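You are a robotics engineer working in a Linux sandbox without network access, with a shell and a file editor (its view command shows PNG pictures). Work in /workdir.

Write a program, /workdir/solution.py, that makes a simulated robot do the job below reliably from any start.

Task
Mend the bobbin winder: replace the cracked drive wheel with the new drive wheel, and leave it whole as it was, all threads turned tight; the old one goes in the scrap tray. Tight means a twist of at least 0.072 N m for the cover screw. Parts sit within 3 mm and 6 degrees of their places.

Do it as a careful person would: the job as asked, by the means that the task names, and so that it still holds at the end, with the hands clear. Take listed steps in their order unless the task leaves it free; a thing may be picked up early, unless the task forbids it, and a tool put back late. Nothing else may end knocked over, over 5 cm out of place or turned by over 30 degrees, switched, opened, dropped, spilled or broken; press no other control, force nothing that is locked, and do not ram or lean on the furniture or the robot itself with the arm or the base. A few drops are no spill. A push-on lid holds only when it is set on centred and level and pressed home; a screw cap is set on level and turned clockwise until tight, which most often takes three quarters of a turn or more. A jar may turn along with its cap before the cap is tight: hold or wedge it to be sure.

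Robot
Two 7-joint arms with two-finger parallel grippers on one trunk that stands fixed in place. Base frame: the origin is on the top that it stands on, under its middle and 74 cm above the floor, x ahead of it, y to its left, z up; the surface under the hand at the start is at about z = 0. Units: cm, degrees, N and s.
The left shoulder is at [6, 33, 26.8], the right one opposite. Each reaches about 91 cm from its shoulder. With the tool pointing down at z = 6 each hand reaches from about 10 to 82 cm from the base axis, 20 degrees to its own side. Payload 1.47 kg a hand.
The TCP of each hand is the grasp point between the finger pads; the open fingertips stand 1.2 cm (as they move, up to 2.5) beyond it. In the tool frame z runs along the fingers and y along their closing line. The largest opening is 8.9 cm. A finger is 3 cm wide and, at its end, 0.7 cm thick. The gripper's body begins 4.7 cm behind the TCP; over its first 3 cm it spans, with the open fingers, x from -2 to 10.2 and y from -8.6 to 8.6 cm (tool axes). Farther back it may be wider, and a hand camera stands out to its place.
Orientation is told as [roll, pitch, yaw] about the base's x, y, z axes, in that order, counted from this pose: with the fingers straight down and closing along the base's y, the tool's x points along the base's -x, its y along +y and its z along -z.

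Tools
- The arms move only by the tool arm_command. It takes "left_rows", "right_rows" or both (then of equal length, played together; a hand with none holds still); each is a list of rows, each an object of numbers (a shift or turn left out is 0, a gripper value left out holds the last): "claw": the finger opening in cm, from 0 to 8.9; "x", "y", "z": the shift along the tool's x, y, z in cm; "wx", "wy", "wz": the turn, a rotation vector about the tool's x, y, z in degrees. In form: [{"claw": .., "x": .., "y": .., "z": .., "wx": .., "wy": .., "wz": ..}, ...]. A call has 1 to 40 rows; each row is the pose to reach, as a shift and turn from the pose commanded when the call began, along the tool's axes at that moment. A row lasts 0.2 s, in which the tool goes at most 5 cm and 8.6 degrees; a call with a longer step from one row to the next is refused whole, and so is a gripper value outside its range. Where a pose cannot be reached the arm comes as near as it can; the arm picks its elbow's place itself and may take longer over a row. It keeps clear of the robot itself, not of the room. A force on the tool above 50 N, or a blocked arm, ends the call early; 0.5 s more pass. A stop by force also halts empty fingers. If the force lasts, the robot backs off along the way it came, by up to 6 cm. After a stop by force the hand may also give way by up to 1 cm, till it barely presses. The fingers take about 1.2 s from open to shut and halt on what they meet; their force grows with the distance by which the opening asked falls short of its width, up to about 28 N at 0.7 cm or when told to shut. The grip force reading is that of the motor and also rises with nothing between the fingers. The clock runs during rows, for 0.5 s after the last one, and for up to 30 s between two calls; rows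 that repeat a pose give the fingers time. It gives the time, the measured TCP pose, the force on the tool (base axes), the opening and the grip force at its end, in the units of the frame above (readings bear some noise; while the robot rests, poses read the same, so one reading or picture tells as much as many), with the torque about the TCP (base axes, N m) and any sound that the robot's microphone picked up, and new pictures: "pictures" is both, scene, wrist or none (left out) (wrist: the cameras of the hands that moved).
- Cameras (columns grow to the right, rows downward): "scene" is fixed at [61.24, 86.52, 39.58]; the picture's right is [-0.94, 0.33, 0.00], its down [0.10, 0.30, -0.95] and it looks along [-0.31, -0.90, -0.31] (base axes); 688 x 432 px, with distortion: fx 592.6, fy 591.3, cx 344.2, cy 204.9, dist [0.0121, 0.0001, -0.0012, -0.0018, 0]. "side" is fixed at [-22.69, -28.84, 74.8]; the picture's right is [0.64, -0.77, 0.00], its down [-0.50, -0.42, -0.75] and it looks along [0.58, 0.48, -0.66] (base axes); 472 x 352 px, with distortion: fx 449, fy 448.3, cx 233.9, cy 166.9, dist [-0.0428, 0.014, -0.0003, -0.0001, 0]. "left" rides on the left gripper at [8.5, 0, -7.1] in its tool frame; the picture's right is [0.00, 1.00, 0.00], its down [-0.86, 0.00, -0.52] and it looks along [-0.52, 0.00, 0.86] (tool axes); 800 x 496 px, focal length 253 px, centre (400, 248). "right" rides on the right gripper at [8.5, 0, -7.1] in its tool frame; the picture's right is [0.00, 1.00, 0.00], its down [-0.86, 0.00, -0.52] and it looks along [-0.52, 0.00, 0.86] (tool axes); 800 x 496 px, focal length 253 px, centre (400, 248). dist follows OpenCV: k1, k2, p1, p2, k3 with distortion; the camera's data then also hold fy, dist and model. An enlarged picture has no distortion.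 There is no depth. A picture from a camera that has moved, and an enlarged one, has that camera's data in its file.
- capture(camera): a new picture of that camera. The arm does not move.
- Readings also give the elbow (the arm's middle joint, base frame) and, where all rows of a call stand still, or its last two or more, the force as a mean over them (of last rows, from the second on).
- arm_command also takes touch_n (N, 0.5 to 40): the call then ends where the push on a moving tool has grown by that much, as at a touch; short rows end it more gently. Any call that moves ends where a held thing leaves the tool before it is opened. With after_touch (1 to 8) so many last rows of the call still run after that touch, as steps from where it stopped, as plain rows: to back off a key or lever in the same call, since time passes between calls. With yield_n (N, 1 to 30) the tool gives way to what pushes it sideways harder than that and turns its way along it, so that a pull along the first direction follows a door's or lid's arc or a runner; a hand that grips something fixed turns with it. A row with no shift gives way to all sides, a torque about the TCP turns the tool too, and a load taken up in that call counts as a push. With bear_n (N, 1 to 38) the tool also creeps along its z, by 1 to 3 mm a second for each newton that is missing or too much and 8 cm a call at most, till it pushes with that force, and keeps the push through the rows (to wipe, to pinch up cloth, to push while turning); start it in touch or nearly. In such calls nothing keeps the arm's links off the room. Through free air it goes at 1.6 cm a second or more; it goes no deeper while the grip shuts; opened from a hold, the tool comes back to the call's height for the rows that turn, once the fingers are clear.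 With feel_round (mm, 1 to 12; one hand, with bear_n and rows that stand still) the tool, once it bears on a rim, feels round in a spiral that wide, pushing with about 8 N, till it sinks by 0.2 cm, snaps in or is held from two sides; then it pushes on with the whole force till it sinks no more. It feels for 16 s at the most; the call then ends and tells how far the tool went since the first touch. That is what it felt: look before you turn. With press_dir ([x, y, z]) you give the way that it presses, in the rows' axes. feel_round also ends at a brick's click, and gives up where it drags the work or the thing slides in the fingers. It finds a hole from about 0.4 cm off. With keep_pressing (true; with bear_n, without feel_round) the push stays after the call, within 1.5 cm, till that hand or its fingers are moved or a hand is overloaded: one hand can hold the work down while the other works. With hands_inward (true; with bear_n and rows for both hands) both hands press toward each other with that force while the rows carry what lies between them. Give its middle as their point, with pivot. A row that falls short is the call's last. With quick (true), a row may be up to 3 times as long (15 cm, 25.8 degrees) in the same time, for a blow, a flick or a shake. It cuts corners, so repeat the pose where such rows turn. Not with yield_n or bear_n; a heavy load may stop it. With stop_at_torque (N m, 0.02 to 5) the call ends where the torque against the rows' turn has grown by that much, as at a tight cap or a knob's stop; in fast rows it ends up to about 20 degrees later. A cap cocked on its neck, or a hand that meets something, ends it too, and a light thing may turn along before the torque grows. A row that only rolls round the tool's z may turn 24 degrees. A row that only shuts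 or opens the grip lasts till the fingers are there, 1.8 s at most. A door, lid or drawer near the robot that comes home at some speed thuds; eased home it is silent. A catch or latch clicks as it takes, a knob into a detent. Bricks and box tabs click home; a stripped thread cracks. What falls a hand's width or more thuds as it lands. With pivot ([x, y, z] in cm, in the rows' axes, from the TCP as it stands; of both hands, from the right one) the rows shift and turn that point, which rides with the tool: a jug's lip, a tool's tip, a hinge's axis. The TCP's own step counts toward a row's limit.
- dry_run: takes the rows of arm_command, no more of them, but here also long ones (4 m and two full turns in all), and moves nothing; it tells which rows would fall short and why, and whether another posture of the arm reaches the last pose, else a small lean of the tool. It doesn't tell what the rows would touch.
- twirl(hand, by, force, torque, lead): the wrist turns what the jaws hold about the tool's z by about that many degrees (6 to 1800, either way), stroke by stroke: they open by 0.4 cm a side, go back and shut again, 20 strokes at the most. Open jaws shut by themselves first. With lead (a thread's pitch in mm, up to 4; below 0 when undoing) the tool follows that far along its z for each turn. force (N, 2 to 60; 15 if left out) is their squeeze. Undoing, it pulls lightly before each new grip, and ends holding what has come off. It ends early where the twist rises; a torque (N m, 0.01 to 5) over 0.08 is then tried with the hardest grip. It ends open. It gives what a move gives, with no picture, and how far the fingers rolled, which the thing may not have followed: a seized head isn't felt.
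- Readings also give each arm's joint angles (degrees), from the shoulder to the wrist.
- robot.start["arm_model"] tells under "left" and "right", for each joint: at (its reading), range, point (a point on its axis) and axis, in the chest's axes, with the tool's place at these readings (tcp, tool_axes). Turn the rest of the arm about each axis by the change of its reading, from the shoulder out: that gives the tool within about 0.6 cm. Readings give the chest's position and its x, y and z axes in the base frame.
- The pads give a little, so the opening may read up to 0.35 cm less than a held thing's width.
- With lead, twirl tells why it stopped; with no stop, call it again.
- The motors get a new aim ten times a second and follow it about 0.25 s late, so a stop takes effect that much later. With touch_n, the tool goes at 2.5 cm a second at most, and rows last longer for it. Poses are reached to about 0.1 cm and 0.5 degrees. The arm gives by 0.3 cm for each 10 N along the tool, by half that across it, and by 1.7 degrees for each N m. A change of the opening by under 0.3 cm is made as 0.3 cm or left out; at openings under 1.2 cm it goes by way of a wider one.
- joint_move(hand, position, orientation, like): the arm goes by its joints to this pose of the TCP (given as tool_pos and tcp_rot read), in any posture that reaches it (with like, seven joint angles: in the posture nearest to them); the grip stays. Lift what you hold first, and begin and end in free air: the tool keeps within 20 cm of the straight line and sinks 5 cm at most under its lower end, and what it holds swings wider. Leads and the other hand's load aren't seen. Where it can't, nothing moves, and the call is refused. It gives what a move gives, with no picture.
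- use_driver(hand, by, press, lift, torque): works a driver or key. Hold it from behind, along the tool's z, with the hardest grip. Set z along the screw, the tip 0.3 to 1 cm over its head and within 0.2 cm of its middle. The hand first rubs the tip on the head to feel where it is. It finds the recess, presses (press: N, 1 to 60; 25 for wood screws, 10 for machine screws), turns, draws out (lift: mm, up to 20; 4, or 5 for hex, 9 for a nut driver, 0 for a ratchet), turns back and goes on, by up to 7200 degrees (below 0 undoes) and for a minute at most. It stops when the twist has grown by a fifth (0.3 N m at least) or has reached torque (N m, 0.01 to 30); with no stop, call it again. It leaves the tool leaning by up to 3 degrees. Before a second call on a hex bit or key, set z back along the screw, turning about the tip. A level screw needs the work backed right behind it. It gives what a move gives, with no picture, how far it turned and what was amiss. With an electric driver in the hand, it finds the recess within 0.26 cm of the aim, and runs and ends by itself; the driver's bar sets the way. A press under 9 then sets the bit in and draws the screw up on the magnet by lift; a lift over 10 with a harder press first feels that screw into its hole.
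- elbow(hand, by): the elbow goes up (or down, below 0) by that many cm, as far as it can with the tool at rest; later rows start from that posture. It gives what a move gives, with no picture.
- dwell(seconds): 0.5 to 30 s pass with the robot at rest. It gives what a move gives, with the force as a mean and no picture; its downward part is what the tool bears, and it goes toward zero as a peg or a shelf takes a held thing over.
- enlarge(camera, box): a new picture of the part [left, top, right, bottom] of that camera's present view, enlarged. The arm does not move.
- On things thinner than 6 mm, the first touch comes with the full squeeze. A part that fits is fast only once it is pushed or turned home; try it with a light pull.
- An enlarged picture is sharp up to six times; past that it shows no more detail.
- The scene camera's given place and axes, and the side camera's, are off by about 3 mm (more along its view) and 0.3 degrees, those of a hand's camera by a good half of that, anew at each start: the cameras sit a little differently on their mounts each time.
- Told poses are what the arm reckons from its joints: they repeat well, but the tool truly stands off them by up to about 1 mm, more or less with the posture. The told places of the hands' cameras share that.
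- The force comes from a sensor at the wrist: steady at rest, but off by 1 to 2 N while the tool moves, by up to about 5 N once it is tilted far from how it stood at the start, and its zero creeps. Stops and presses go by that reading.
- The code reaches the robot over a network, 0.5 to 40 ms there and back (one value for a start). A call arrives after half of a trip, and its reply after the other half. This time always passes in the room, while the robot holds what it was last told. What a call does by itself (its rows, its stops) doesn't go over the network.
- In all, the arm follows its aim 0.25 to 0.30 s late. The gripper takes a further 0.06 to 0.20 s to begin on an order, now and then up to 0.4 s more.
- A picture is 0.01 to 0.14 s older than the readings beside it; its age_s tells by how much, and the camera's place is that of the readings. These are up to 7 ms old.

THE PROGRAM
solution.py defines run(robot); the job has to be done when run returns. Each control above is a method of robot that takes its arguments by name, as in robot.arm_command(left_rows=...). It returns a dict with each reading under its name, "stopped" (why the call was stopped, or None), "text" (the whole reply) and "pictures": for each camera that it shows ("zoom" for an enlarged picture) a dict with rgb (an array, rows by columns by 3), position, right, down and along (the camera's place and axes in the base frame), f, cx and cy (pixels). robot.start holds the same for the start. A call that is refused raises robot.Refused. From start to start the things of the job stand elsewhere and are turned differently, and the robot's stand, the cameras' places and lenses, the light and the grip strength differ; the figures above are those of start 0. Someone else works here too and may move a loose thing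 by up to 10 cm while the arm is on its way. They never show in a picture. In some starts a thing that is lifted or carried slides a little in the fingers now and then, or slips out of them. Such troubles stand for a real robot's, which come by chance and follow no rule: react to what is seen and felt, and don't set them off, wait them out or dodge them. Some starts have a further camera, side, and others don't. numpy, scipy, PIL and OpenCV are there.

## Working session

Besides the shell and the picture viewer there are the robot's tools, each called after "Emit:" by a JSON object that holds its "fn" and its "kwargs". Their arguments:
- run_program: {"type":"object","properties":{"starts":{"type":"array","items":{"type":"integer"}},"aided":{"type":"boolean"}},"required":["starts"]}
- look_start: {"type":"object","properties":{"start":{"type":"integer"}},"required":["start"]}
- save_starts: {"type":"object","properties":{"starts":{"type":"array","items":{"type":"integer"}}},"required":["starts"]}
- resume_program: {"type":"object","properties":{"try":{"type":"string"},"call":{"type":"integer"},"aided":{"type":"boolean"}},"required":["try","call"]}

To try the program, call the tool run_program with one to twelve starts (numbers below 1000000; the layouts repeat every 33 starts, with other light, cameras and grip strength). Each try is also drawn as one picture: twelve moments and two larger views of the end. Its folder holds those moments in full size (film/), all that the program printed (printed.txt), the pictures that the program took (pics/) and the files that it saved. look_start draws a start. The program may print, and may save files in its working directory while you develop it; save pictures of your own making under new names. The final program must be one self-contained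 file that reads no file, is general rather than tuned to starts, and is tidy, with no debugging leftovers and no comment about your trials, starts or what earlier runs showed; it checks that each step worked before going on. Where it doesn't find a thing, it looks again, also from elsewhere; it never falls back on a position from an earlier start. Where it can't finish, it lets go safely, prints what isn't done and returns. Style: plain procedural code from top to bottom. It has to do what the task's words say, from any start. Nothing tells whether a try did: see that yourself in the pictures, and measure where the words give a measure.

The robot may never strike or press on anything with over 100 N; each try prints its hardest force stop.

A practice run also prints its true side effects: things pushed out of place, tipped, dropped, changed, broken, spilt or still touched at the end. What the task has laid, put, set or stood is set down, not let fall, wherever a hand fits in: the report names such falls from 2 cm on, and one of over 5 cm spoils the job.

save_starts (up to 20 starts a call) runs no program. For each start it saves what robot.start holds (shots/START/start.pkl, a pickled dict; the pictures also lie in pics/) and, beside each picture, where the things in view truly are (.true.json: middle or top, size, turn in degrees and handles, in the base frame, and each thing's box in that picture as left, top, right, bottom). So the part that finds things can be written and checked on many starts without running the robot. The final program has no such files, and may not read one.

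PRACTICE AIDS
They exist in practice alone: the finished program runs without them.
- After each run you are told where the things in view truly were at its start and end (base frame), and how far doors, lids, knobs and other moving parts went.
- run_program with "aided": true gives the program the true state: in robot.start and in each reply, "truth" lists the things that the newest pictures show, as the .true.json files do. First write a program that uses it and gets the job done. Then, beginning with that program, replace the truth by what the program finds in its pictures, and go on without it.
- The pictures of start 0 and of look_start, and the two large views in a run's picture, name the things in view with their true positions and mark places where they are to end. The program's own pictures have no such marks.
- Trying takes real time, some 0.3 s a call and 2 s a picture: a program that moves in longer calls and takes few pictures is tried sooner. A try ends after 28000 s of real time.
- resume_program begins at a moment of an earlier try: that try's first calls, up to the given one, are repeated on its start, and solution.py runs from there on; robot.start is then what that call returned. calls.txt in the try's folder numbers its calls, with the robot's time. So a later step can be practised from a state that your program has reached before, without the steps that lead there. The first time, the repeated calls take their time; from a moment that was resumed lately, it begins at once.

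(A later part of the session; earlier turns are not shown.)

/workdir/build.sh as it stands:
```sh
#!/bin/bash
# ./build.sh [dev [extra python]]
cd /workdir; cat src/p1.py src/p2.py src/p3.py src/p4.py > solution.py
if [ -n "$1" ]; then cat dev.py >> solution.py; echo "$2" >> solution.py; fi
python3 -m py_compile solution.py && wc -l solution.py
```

Emit:
{"fn": "run_program", "kwargs": {"starts": [219,220,221,222,223,224,225,226,227,244,246,284]}}

```text
start 219: the program ran to its end; ended at 766 s after 592 calls; force stops 0; side effects: none; picture: runs/098_start219/film.png
truly, at the start (base frame, cm): bobbin winder middle [25.3, -22.8, 5.5], turned -128.0 degrees; new drive wheel middle [13.9, -39.6, 1.1], turned 129.0 degrees; wheel cover middle [27.1, -20.4, 6.9], turned -128.0 degrees; bobbin middle [27.1, -20.4, 10.0], turned -128.0 degrees; cover screw middle [29.8, -16.9, 8.0], turned -128.0 degrees; cover screw middle [24.4, -23.9, 8.0], turned -128.0 degrees; bobbin collar middle [27.1, -20.4, 9.0], turned -128.0 degrees; scrap top [20.7, 0.0, 0.4], turned -59.0 degrees; cross screwdriver middle [24.1, -46.7, 7.8], turned -91.0 degrees; leaflet middle [50.2, -20.3, 13.3], turned -99.0 degrees; scrap tray middle [20.7, 0.0, 1.1], turned -59.0 degrees
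truly, at the end (base frame, cm): bobbin winder middle [25.3, -22.7, 5.5], turned -127.0 degrees; new drive wheel middle [27.1, -20.4, 6.9], turned -135.0 degrees; wheel cover middle [27.1, -20.4, 6.9], turned -128.0 degrees; bobbin middle [27.1, -20.3, 10.0], turned -114.0 degrees; cover screw middle [29.8, -16.9, 8.0], turned -81.0 degrees; cover screw middle [24.4, -23.9, 8.0], turned -43.0 degrees; bobbin collar middle [27.1, -20.4, 9.0], turned -5.0 degrees; cracked drive wheel middle [20.7, 0.0, 1.5], turned -96.0 degrees; scrap top [20.7, 0.0, 0.4], turned -59.0 degrees; leaflet middle [50.2, -20.3, 13.3], turned -99.0 degrees; cross screwdriver middle [24.1, -46.5, 7.8], turned -87.0 degrees; scrap tray middle [20.7, 0.0, 1.1], turned -59.0 degrees
The bobbin winder is mended.

start 220: the program ran to its end; ended at 897 s after 745 calls; force stops 0; side effects: none; picture: runs/098_start220/film.png
truly, at the start (base frame, cm): bobbin winder middle [20.1, -17.4, 5.5], turned -63.0 degrees; new drive wheel middle [5.8, -45.8, 1.1], turned 128.0 degrees; wheel cover middle [18.7, -14.7, 6.9], turned -63.0 degrees; bobbin middle [18.7, -14.7, 10.0], turned -63.0 degrees; cover screw middle [16.7, -10.8, 8.0], turned -63.0 degrees; cover screw middle [20.7, -18.7, 8.0], turned -63.0 degrees; bobbin collar middle [18.7, -14.7, 9.0], turned -63.0 degrees; scrap top [18.8, 3.2, 0.4], turned -63.0 degrees; leaflet middle [47.0, -10.6, 13.3], turned -103.0 degrees; cross screwdriver middle [27.5, -44.7, 7.8], turned -84.0 degrees; scrap tray middle [18.8, 3.2, 1.1], turned -63.0 degrees
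truly, at the end (base frame, cm): bobbin winder middle [19.7, -18.1, 5.5], turned -58.0 degrees; new drive wheel middle [18.1, -15.5, 6.9], turned -61.0 degrees; wheel cover middle [18.0, -15.6, 7.0], turned -71.0 degrees; bobbin middle [29.7, -6.7, 0.6], turned -64.0 degrees; cover screw middle [16.6, -11.5, 8.0], turned 51.0 degrees; cover screw middle [26.7, -38.7, 4.1], turned 39.0 degrees; bobbin collar middle [30.6, -13.7, 0.5], turned 5.0 degrees; cracked drive wheel middle [18.7, 3.0, 1.5], turned -77.0 degrees; scrap top [18.9, 3.2, 0.4], turned -63.0 degrees; leaflet middle [47.0, -10.6, 13.3], turned -103.0 degrees; scrap tray middle [18.9, 3.2, 1.1], turned -63.0 degrees; cross screwdriver middle [27.5, -44.7, 7.8], turned -84.0 degrees
Trying again: the cover does not go down to its seat.
Trying again: the second screw has not stayed where it was put.
Trying again: cannot get a good look at the winder.
Trying again: cannot get a good look at the winder.
Trying again: cannot get a good look at the winder.
Trying again: cannot get a good look at the winder.
Stopped: cannot get a good look at the winder. Not done: put the second screw in; put the first screw in; run the first screw in; run the second screw in; tighten the first screw; tighten the second screw; put the screwdriver back; put the collar on; press the collar home; put the bobbin on.

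start 221: the program ran to its end; ended at 740 s after 567 calls; force stops 0; side effects: none; picture: runs/098_start221/film.png
truly, at the start (base frame, cm): bobbin winder middle [32.5, -20.4, 5.5], turned -15.0 degrees; new drive wheel middle [30.4, -39.7, 1.1], turned 95.0 degrees; wheel cover middle [29.6, -19.6, 6.9], turned -15.0 degrees; bobbin middle [29.6, -19.6, 10.0], turned -15.0 degrees; cover screw middle [25.3, -18.5, 8.0], turned -15.0 degrees; cover screw middle [33.8, -20.7, 8.0], turned -15.0 degrees; bobbin collar middle [29.6, -19.6, 9.0], turned -15.0 degrees; scrap top [15.1, -3.6, 0.4], turned -82.0 degrees; leaflet middle [50.1, 0.1, 13.3], turned -50.0 degrees; cross screwdriver middle [51.9, -35.7, 7.8], turned -46.0 degrees; scrap tray middle [15.1, -3.6, 1.1], turned -82.0 degrees
truly, at the end (base frame, cm): bobbin winder middle [32.5, -20.4, 5.5], turned -15.0 degrees; wheel cover middle [29.5, -19.6, 6.9], turned -15.0 degrees; bobbin middle [29.6, -19.7, 10.0], turned -10.0 degrees; cover screw middle [25.3, -18.5, 8.0], turned 55.0 degrees; cover screw middle [33.8, -20.7, 8.0], turned 91.0 degrees; bobbin collar middle [29.6, -19.6, 9.0], turned 42.0 degrees; cracked drive wheel middle [15.1, -3.6, 1.5], turned 35.0 degrees; scrap top [15.1, -3.6, 0.4], turned -82.0 degrees; cross screwdriver middle [51.9, -35.6, 7.8], turned -46.0 degrees; leaflet middle [50.1, 0.1, 13.3], turned -50.0 degrees; scrap tray middle [15.1, -3.6, 1.1], turned -82.0 degrees
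The bobbin winder is mended.

start 222: the program ran to its end; ended at 778 s after 577 calls; force stops 0; side effects: none; picture: runs/098_start222/film.png
truly, at the start (base frame, cm): bobbin winder middle [13.3, -5.5, 5.5], turned -84.0 degrees; new drive wheel middle [26.8, -42.0, 1.1], turned 6.0 degrees; wheel cover middle [13.0, -2.5, 6.9], turned -84.0 degrees; bobbin middle [13.0, -2.5, 10.0], turned -84.0 degrees; cover screw middle [12.5, 1.9, 8.0], turned -84.0 degrees; cover screw middle [13.4, -6.9, 8.0], turned -84.0 degrees; bobbin collar middle [13.0, -2.5, 9.0], turned -84.0 degrees; scrap top [36.6, -8.8, 0.4], turned -161.0 degrees; cross screwdriver middle [37.9, -42.7, 7.8], turned -84.0 degrees; leaflet middle [61.0, -12.9, 13.3], turned -94.0 degrees; scrap tray middle [36.6, -8.8, 1.1], turned -161.0 degrees
truly, at the end (base frame, cm): bobbin winder middle [13.3, -5.5, 5.5], turned -84.0 degrees; new drive wheel middle [13.0, -2.6, 6.9], turned 117.0 degrees; wheel cover middle [13.1, -2.5, 6.9], turned -85.0 degrees; bobbin middle [13.0, -2.6, 10.0], turned -88.0 degrees; cover screw middle [12.6, 1.8, 8.0], turned -29.0 degrees; cover screw middle [13.5, -6.9, 8.0], turned -35.0 degrees; bobbin collar middle [13.0, -2.6, 9.0], turned 109.0 degrees; cracked drive wheel middle [36.5, -8.9, 1.5], turned -114.0 degrees; scrap top [36.6, -8.8, 0.4], turned -161.0 degrees; scrap tray middle [36.6, -8.8, 1.1], turned -161.0 degrees
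The bobbin winder is mended.

start 223: the program ran to its end; ended at 787 s after 574 calls; force stops 0; side effects: none; picture: runs/098_start223/film.png
truly, at the start (base frame, cm): bobbin winder middle [26.2, -22.7, 5.5], turned -91.0 degrees; new drive wheel middle [40.9, -39.8, 1.1], turned -127.0 degrees; wheel cover middle [26.3, -19.7, 6.9], turned -91.0 degrees; bobbin middle [26.3, -19.7, 10.0], turned -91.0 degrees; cover screw middle [26.4, -15.3, 8.0], turned -91.0 degrees; cover screw middle [26.2, -24.1, 8.0], turned -91.0 degrees; bobbin collar middle [26.3, -19.7, 9.0], turned -91.0 degrees; scrap top [15.2, -1.9, 0.4], turned -12.0 degrees; leaflet middle [50.7, -9.6, 13.3], turned -50.0 degrees; cross screwdriver middle [51.1, -30.9, 7.8], turned -42.0 degrees; scrap tray middle [15.2, -1.9, 1.1], turned -12.0 degrees
truly, at the end (base frame, cm): bobbin winder middle [26.3, -22.7, 5.5], turned -91.0 degrees; new drive wheel middle [26.3, -19.7, 6.9], turned -63.0 degrees; wheel cover middle [26.3, -19.8, 6.9], turned -93.0 degrees; bobbin middle [26.3, -19.7, 10.0], turned -82.0 degrees; cover screw middle [26.4, -15.3, 8.0], turned -45.0 degrees; cover screw middle [26.2, -24.1, 8.0], turned -9.0 degrees; bobbin collar middle [26.3, -19.7, 9.0], turned -7.0 degrees; cracked drive wheel middle [15.2, -1.9, 1.5], turned -77.0 degrees; scrap top [15.2, -1.9, 0.4], turned -12.0 degrees; cross screwdriver middle [50.9, -30.9, 7.8], turned -42.0 degrees; leaflet middle [50.7, -9.6, 13.3], turned -50.0 degrees; scrap tray middle [15.2, -1.9, 1.1], turned -12.0 degrees
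The bobbin winder is mended.

start 224: the program ran to its end; ended at 763 s after 568 calls; force stops 0; side effects: none; picture: runs/098_start224/film.png
truly, at the start (base frame, cm): bobbin winder middle [31.2, -15.2, 5.5], turned -64.0 degrees; new drive wheel middle [14.4, -12.4, 1.1], turned 126.0 degrees; wheel cover middle [29.8, -12.5, 6.9], turned -64.0 degrees; bobbin middle [29.8, -12.5, 10.0], turned -64.0 degrees; cover screw middle [27.9, -8.5, 8.0], turned -64.0 degrees; cover screw middle [31.8, -16.4, 8.0], turned -64.0 degrees; bobbin collar middle [29.8, -12.5, 9.0], turned -64.0 degrees; scrap top [17.3, 8.5, 0.4], turned -52.0 degrees; cross screwdriver middle [30.3, -42.5, 7.8], turned -84.0 degrees; leaflet middle [53.1, -9.2, 13.3], turned -83.0 degrees; scrap tray middle [17.3, 8.5, 1.1], turned -52.0 degrees
truly, at the end (base frame, cm): bobbin winder middle [31.1, -15.2, 5.5], turned -64.0 degrees; new drive wheel middle [29.8, -12.5, 6.9], turned 158.0 degrees; wheel cover middle [29.8, -12.5, 6.9], turned -64.0 degrees; bobbin middle [29.8, -12.5, 10.0], turned -69.0 degrees; cover screw middle [27.9, -8.5, 8.0], turned -21.0 degrees; cover screw middle [31.8, -16.4, 8.0], turned 5.0 degrees; bobbin collar middle [29.8, -12.5, 9.0], turned 19.0 degrees; cracked drive wheel middle [17.4, 8.5, 1.5], turned -76.0 degrees; scrap top [17.3, 8.6, 0.4], turned -52.0 degrees; leaflet middle [53.1, -9.2, 13.3], turned -83.0 degrees; cross screwdriver middle [30.2, -42.7, 7.8], turned -80.0 degrees; scrap tray middle [17.3, 8.6, 1.1], turned -52.0 degrees
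The bobbin winder is mended.

start 225: the program ran to its end; ended at 766 s after 598 calls; force stops 0; side effects: none; picture: runs/098_start225/film.png
truly, at the start (base frame, cm): bobbin winder middle [33.6, -5.0, 5.5], turned -44.0 degrees; new drive wheel middle [13.3, -15.9, 1.1], turned -30.0 degrees; wheel cover middle [31.4, -2.9, 6.9], turned -44.0 degrees; bobbin middle [31.4, -2.9, 10.0], turned -44.0 degrees; cover screw middle [28.3, 0.2, 8.0], turned -44.0 degrees; cover screw middle [34.6, -5.9, 8.0], turned -44.0 degrees; bobbin collar middle [31.4, -2.8, 9.0], turned -44.0 degrees; scrap top [13.7, 10.1, 0.4], turned -16.0 degrees; cross screwdriver middle [51.6, -27.5, 7.8], turned -45.0 degrees; leaflet middle [56.3, 4.5, 13.3], turned -41.0 degrees; scrap tray middle [13.7, 10.1, 1.1], turned -16.0 degrees
truly, at the end (base frame, cm): bobbin winder middle [33.5, -5.0, 5.5], turned -44.0 degrees; new drive wheel middle [31.3, -2.9, 6.9], turned -59.0 degrees; wheel cover middle [31.3, -2.8, 6.9], turned -44.0 degrees; bobbin middle [31.3, -2.9, 10.0], turned -128.0 degrees; cover screw middle [28.2, 0.2, 8.0], turned 81.0 degrees; cover screw middle [34.5, -6.0, 8.0], turned 44.0 degrees; bobbin collar middle [31.3, -2.9, 9.0], turned 61.0 degrees; cracked drive wheel middle [13.6, 10.3, 1.5], turned -75.0 degrees; scrap top [13.7, 10.1, 0.4], turned -16.0 degrees; leaflet middle [56.3, 4.5, 13.3], turned -41.0 degrees; scrap tray middle [13.7, 10.1, 1.1], turned -16.0 degrees; cross screwdriver middle [51.7, -27.6, 7.8], turned -39.0 degrees
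Trying again: the fingers did not close on the collar.
The bobbin winder is mended.

start 226: the program ran to its end; ended at 856 s after 639 calls; force stops 0; side effects: none; picture: runs/098_start226/film.png
truly, at the start (base frame, cm): bobbin winder middle [23.9, -16.6, 5.5], turned -64.0 degrees; new drive wheel middle [32.0, -34.6, 1.1], turned -85.0 degrees; wheel cover middle [22.6, -13.9, 6.9], turned -64.0 degrees; bobbin middle [22.6, -13.9, 10.0], turned -64.0 degrees; cover screw middle [20.6, -10.0, 8.0], turned -64.0 degrees; cover screw middle [24.5, -17.9, 8.0], turned -64.0 degrees; bobbin collar middle [22.6, -13.9, 9.0], turned -64.0 degrees; scrap top [18.5, 6.8, 0.4], turned -56.0 degrees; cross screwdriver middle [26.0, -45.1, 7.8], turned -88.0 degrees; leaflet middle [50.7, -8.9, 13.3], turned -95.0 degrees; scrap tray middle [18.5, 6.8, 1.1], turned -56.0 degrees
truly, at the end (base frame, cm): bobbin winder middle [23.8, -16.6, 5.5], turned -64.0 degrees; new drive wheel middle [22.6, -14.0, 6.9], turned 6.0 degrees; wheel cover middle [22.6, -13.9, 6.9], turned -65.0 degrees; bobbin middle [22.5, -13.9, 10.0], turned -70.0 degrees; cover screw middle [20.6, -10.0, 8.0], turned -90.0 degrees; cover screw middle [24.5, -17.9, 8.0], turned -13.0 degrees; bobbin collar middle [22.5, -13.9, 9.0], turned 128.0 degrees; cracked drive wheel middle [18.3, 6.7, 1.5], turned -76.0 degrees; scrap top [18.5, 6.8, 0.4], turned -56.0 degrees; scrap tray middle [18.5, 6.8, 1.1], turned -56.0 degrees; leaflet middle [50.7, -8.9, 13.3], turned -95.0 degrees; cross screwdriver middle [25.6, -45.2, 7.8], turned -86.0 degrees
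Trying again: the collar slipped out of the fingers.
Trying again: the fingers did not close on the collar.
The bobbin winder is mended.

start 227: the program ran to its end; ended at 773 s after 602 calls; force stops 0; side effects: none; picture: runs/098_start227/film.png
truly, at the start (base frame, cm): bobbin winder middle [22.9, -14.8, 5.5], turned -17.0 degrees; new drive wheel middle [16.7, -31.3, 1.1], turned -167.0 degrees; wheel cover middle [20.1, -14.0, 6.9], turned -17.0 degrees; bobbin middle [20.1, -14.0, 10.0], turned -17.0 degrees; cover screw middle [24.3, -15.3, 8.0], turned -17.0 degrees; bobbin collar middle [20.1, -14.0, 9.0], turned -17.0 degrees; scrap top [12.3, 9.3, 0.4], turned -66.0 degrees; leaflet middle [50.7, -2.8, 13.3], turned -60.0 degrees; cross screwdriver middle [49.9, -27.4, 7.8], turned -46.0 degrees; scrap tray middle [12.3, 9.3, 1.1], turned -66.0 degrees
truly, at the end (base frame, cm): bobbin winder middle [22.8, -15.0, 5.5], turned -18.0 degrees; new drive wheel middle [20.0, -14.1, 6.9], turned 113.0 degrees; wheel cover middle [20.0, -14.1, 6.9], turned -19.0 degrees; bobbin middle [20.0, -14.1, 10.0], turned 6.0 degrees; cover screw middle [15.8, -12.7, 8.0], turned 34.0 degrees; cover screw middle [24.2, -15.4, 8.0], turned 44.0 degrees; bobbin collar middle [20.0, -14.1, 9.0], turned 81.0 degrees; cracked drive wheel middle [12.6, 9.1, 1.5], turned 56.0 degrees; scrap top [12.3, 9.4, 0.4], turned -66.0 degrees; scrap tray middle [12.3, 9.4, 1.1], turned -66.0 degrees; cross screwdriver middle [49.8, -27.3, 7.8], turned -32.0 degrees; leaflet middle [50.7, -2.8, 13.3], turned -60.0 degrees
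The bobbin winder is mended.

start 244: the program ran to its end; ended at 806 s after 609 calls; force stops 0; side effects: none; picture: runs/098_start244/film.png
truly, at the start (base frame, cm): bobbin winder middle [22.1, -15.9, 5.5], turned -83.0 degrees; new drive wheel middle [-0.2, -18.2, 1.1], turned -47.0 degrees; wheel cover middle [21.8, -12.9, 6.9], turned -83.0 degrees; bobbin middle [21.8, -12.9, 10.0], turned -83.0 degrees; cover screw middle [21.2, -8.5, 8.0], turned -83.0 degrees; cover screw middle [22.3, -17.3, 8.0], turned -83.0 degrees; bobbin collar middle [21.8, -12.9, 9.0], turned -83.0 degrees; scrap top [13.0, 2.7, 0.4], turned -66.0 degrees; cross screwdriver middle [25.2, -40.6, 7.8], turned -85.0 degrees; leaflet middle [45.0, -25.6, 13.3], turned -96.0 degrees
truly, at the end (base frame, cm): bobbin winder middle [22.2, -15.9, 5.5], turned -83.0 degrees; new drive wheel middle [21.8, -12.9, 6.9], turned -94.0 degrees; wheel cover middle [21.9, -12.9, 6.9], turned -83.0 degrees; bobbin middle [21.8, -12.9, 10.0], turned -64.0 degrees; cover screw middle [21.3, -8.5, 8.0], turned -24.0 degrees; cover screw middle [22.3, -17.3, 8.0], turned 18.0 degrees; bobbin collar middle [21.8, -12.9, 9.0], turned 16.0 degrees; cracked drive wheel middle [12.9, 2.6, 1.5], turned -77.0 degrees; scrap top [13.0, 2.7, 0.4], turned -66.0 degrees; scrap tray middle [13.0, 2.7, 1.1], turned -66.0 degrees; leaflet middle [45.0, -25.6, 13.3], turned -96.0 degrees; cross screwdriver middle [25.2, -40.8, 7.8], turned -85.0 degrees
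The bobbin winder is mended.

start 246: the program ran to its end; ended at 832 s after 613 calls; force stops 0; side effects: none; picture: runs/098_start246/film.png
truly, at the start (base frame, cm): bobbin winder middle [24.1, -23.5, 5.5], turned 11.0 degrees; new drive wheel middle [29.3, -44.9, 1.1], turned 14.0 degrees; wheel cover middle [21.2, -24.1, 6.9], turned 11.0 degrees; bobbin middle [21.2, -24.1, 10.0], turned 11.0 degrees; cover screw middle [16.9, -24.9, 8.0], turned 11.0 degrees; cover screw middle [25.5, -23.2, 8.0], turned 11.0 degrees; bobbin collar middle [21.2, -24.0, 9.0], turned 11.0 degrees; scrap top [9.3, -11.3, 0.4], turned -47.0 degrees; cross screwdriver middle [52.9, -29.9, 7.8], turned -38.0 degrees; leaflet middle [44.3, 7.7, 13.3], turned -54.0 degrees; scrap tray middle [9.3, -11.3, 1.1], turned -47.0 degrees
truly, at the end (base frame, cm): bobbin winder middle [24.2, -23.7, 5.5], turned 12.0 degrees; new drive wheel middle [21.2, -24.3, 6.9], turned 70.0 degrees; wheel cover middle [21.2, -24.3, 6.9], turned 11.0 degrees; bobbin middle [21.2, -24.3, 10.0], turned 2.0 degrees; cover screw middle [16.9, -25.2, 8.0], turned 97.0 degrees; cover screw middle [25.5, -23.4, 8.0], turned 85.0 degrees; bobbin collar middle [21.2, -24.3, 9.0], turned -162.0 degrees; cracked drive wheel middle [9.1, -11.5, 1.5], turned 55.0 degrees; scrap top [9.3, -11.2, 0.4], turned -47.0 degrees; scrap tray middle [9.3, -11.2, 1.1], turned -47.0 degrees; leaflet middle [44.3, 7.7, 13.3], turned -54.0 degrees; cross screwdriver middle [52.8, -30.0, 7.8], turned -38.0 degrees
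The bobbin winder is mended.

start 284: the program ran to its end; ended at 771 s after 581 calls; force stops 0; side effects: none; picture: runs/098_start284/film.png
truly, at the start (base frame, cm): bobbin winder middle [14.0, 6.9, 5.5], turned -82.0 degrees; new drive wheel middle [18.9, -16.9, 1.1], turned 166.0 degrees; wheel cover middle [13.6, 9.9, 6.9], turned -82.0 degrees; bobbin middle [13.6, 9.9, 10.0], turned -82.0 degrees; bobbin collar middle [13.6, 9.9, 9.0], turned -82.0 degrees; scrap top [29.3, 24.6, 0.4], turned -82.0 degrees; leaflet middle [55.3, -1.8, 13.3], turned -74.0 degrees; scrap tray middle [29.3, 24.6, 1.1], turned -82.0 degrees; cross screwdriver middle [38.2, -24.0, 7.8], turned -85.0 degrees
truly, at the end (base frame, cm): bobbin winder middle [14.0, 6.9, 5.5], turned -83.0 degrees; new drive wheel middle [13.5, 9.8, 6.9], turned -179.0 degrees; wheel cover middle [13.6, 9.9, 6.9], turned -84.0 degrees; bobbin middle [13.5, 9.9, 10.0], turned -86.0 degrees; cover screw middle [13.0, 14.2, 8.0], turned 4.0 degrees; cover screw middle [14.1, 5.5, 8.0], turned -15.0 degrees; bobbin collar middle [13.6, 9.9, 9.0], turned 135.0 degrees; cracked drive wheel middle [29.2, 24.8, 1.5], turned -100.0 degrees; scrap top [29.3, 24.6, 0.4], turned -82.0 degrees; scrap tray middle [29.3, 24.6, 1.1], turned -82.0 degrees; cross screwdriver middle [38.1, -23.9, 7.8], turned -85.0 degrees
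The bobbin winder is mended.
```

```bash
cd /workdir && awk '$2>395 && $2<640' runs/098_start220/calls.txt | grep -v dry_run | awk '{printf "%s:%s%s ", $1, $2, substr($4,1,3)=="arm"?"":substr($4,1,3)}'; echo; ls runs/098_start220/pics/*.png | xargs -n1 basename | sed 's/.png//; s/_zoom//' | tr '\n' ' '
```

```text
268:402.3 269:403.6elb 270:403.6enl 272:404.9 274:405.8 275:406.9 276:408.3 277:410.1 280:419.6 282:422.1 283:423.2 284:424.2 285:424.2enl 288:425.1 289:425.1enl 291:426.0 293:426.8 294:428.1 295:429.5 296:432.1 299:434.5 300:435.5elb 301:435.5enl 303:436.5 304:436.5enl 305:437.5 307:441.9 308:447.9 309:449.1 310:450.1 311:450.1enl 314:452.9 315:453.0enl 317:453.9 319:454.7 320:456.4 321:458.4 322:460.1 325:463.1 326:464.1elb 327:464.2enl 329:466.1 330:466.1enl 331:467.5 333:474.6 334:491.8 335:492.4 336:509.5 337:510.5 338:527.5 339:530.0 340:530.9elb 343:534.5 345:537.0 346:538.1 347:539.2 348:539.2enl 352:542.4 353:542.4enl 355:543.4 357:544.1 358:545.7 359:547.6 360:549.4 363:552.0 364:552.0enl 366:554.3 367:554.3enl 368:555.4 370:560.0 371:563.8 372:563.8enl 373:567.1 374:568.1 375:568.1enl 378:571.7 379:573.5elb 380:573.6enl 382:575.8 384:576.5 385:577.7 386:579.1 387:580.6 388:582.4 391:585.4 392:585.4enl 394:586.6 395:586.6enl 396:587.8 397:590.1 398:591.2 399:608.4 400:608.4enl 401:611.4 402:612.4 403:612.4enl 404:614.2 405:616.8 406:617.7elb 410:619.1 411:619.1enl 412:622.4cap 413:622.8enl 416:627.7 417:627.7cap 421:629.4 422:629.4enl 423:632.8cap 424:633.2enl 427:638.1 428:638.1cap 
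000_left 000_right 000_scene 000_side 005_left 010_right 018 019 023 027 032 050 073 100 104 155 168 171 176 179 183 231 244 248 251 255 258 262 278 283 294_right 301 307 323 327 339 342 350 354 366 370 390 395 406 409 415 418 423 436 439 444 447 456 457_right 458 462_right 467 468_right 469 473_right 478 479_right 480 484_right 490 491_right 492 496_right 501 502_right 503 507_right 516 517_right 518 522_right 529 530_right 531 535_right 541 542_right 543 547_right 553 554_right 555 559_right 565 566_right 567 572_right 582 583_right 584 588_right 595 596_right 597 601_right 608 609_right 610 614_right 622 623_right 624 628_right 635 636_right 637 641_right 652 653_right 654 658_right 666 667_right 668 673_right 681 682_right 683 687_right 695 696_right 697 701_right 709 710_right 711 715_right 727 728_right 729 734_right 743 744_right 745 749_right 758 759_right 760 764_right 773 774_right 775 779_right 788 789_right 790 794_right 
```

```bash
cd /workdir && python3 - <<'E'
import numpy as np, cv2
ims=[cv2.resize(cv2.imread('runs/098_start220/pics/%d_zoom.png'%n),(400,248)) for n in (323,350,354,390,395,406,409,415,436,439,444,447)]
cv2.imwrite('/tmp/v.png',np.vstack([np.hstack(ims[i:i+4]) for i in (0,4,8)]))
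E
./build.sh dev "STOP_AT = 11"
```

```text
2107 solution.py
```

View /tmp/v.png

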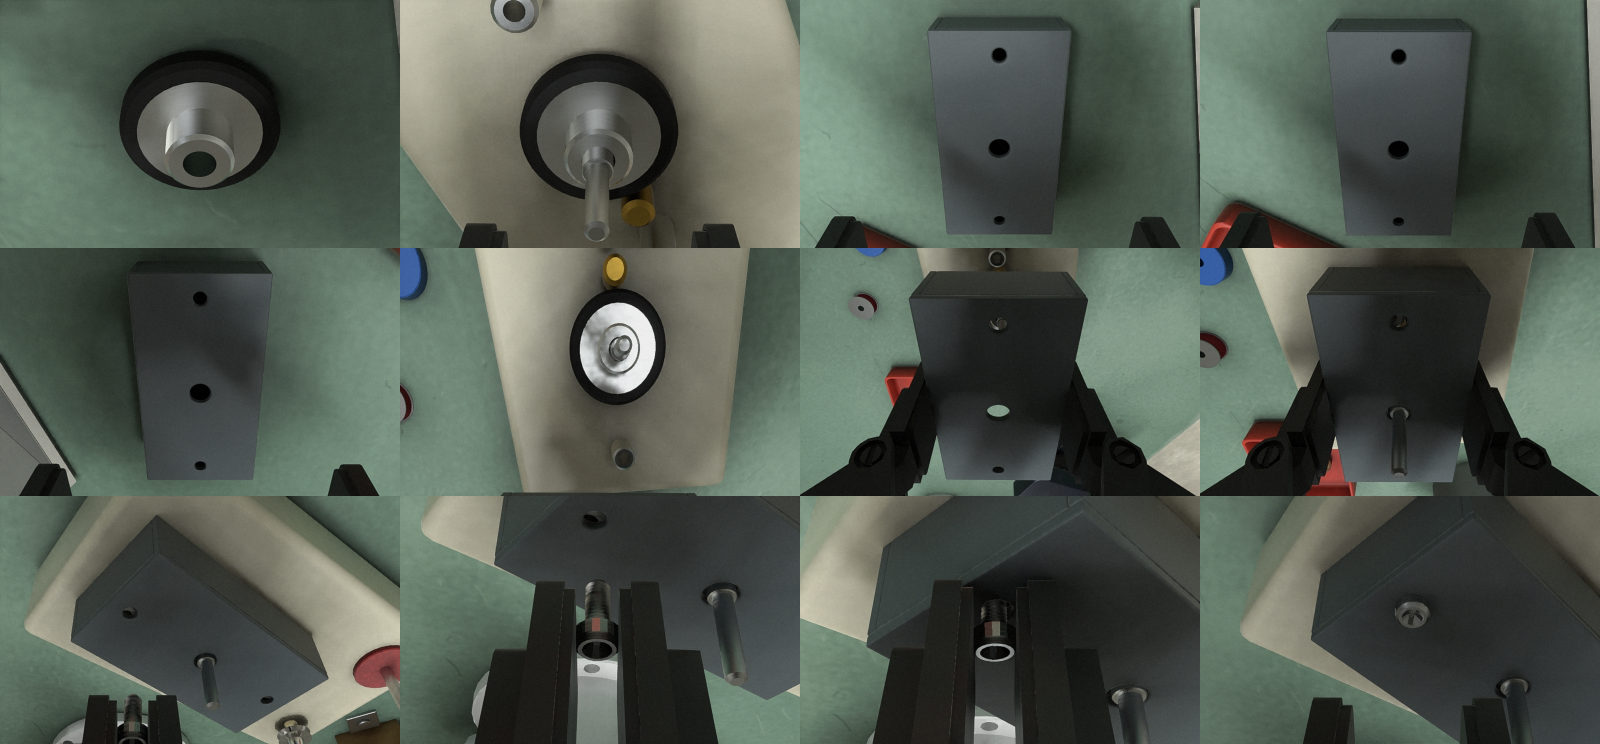

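Emit:
{"fn": "run_program", "kwargs": {"starts": [220], "aided": true}}

```text
start 220: the program ran to its end; ended at 488 s after 367 calls; force stops 0; side effects: none; picture: runs/099_start220/film.png
truly, at the start (base frame, cm): bobbin winder middle [20.1, -17.4, 5.5], turned -63.0 degrees; new drive wheel middle [5.8, -45.8, 1.1], turned 128.0 degrees; wheel cover middle [18.7, -14.7, 6.9], turned -63.0 degrees; bobbin middle [18.7, -14.7, 10.0], turned -63.0 degrees; cover screw middle [16.7, -10.8, 8.0], turned -63.0 degrees; cover screw middle [20.7, -18.7, 8.0], turned -63.0 degrees; bobbin collar middle [18.7, -14.7, 9.0], turned -63.0 degrees; scrap top [18.8, 3.2, 0.4], turned -63.0 degrees; leaflet middle [47.0, -10.6, 13.3], turned -103.0 degrees; cross screwdriver middle [27.5, -44.7, 7.8], turned -84.0 degrees; scrap tray middle [18.8, 3.2, 1.1], turned -63.0 degrees
truly, at the end (base frame, cm): bobbin winder middle [20.0, -17.4, 5.5], turned -62.0 degrees; new drive wheel middle [18.6, -14.7, 6.9], turned -61.0 degrees; wheel cover middle [18.7, -14.8, 7.0], turned -63.0 degrees; bobbin middle [29.7, -6.7, 0.6], turned -71.0 degrees; cover screw middle [16.6, -10.8, 8.5], turned 64.0 degrees; cover screw middle [26.7, -38.7, 4.1], turned 38.0 degrees; bobbin collar middle [30.7, -13.7, 0.5], turned 12.0 degrees; cracked drive wheel middle [18.9, 3.4, 1.5], turned -75.0 degrees; scrap top [18.8, 3.2, 0.4], turned -63.0 degrees; scrap tray middle [18.8, 3.2, 1.1], turned -63.0 degrees; leaflet middle [47.0, -10.6, 13.3], turned -103.0 degrees; cross screwdriver middle [27.5, -44.7, 7.8], turned -84.0 degrees
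Stopped: (dev stop). Not done: put the first screw in; run the first screw in; run the second screw in; tighten the first screw; tighten the second screw; put the screwdriver back; put the collar on; press the collar home; put the bobbin on.
t 488.2 cpu 56
```

```bash
cd /workdir && ./build.sh && cmp solution.py solution_098.py && echo same && wc -l src/*.py && cat build.sh
```

```text
1967 solution.py
same
  343 src/p1.py
  295 src/p2.py
  317 src/p3.py
 1012 src/p4.py
 1967 total
#!/bin/bash
# ./build.sh [dev [extra python]]
cd /workdir; cat src/p1.py src/p2.py src/p3.py src/p4.py > solution.py
if [ -n "$1" ]; then cat dev.py >> solution.py; echo "$2" >> solution.py; fi
python3 -m py_compile solution.py && wc -l solution.py
```

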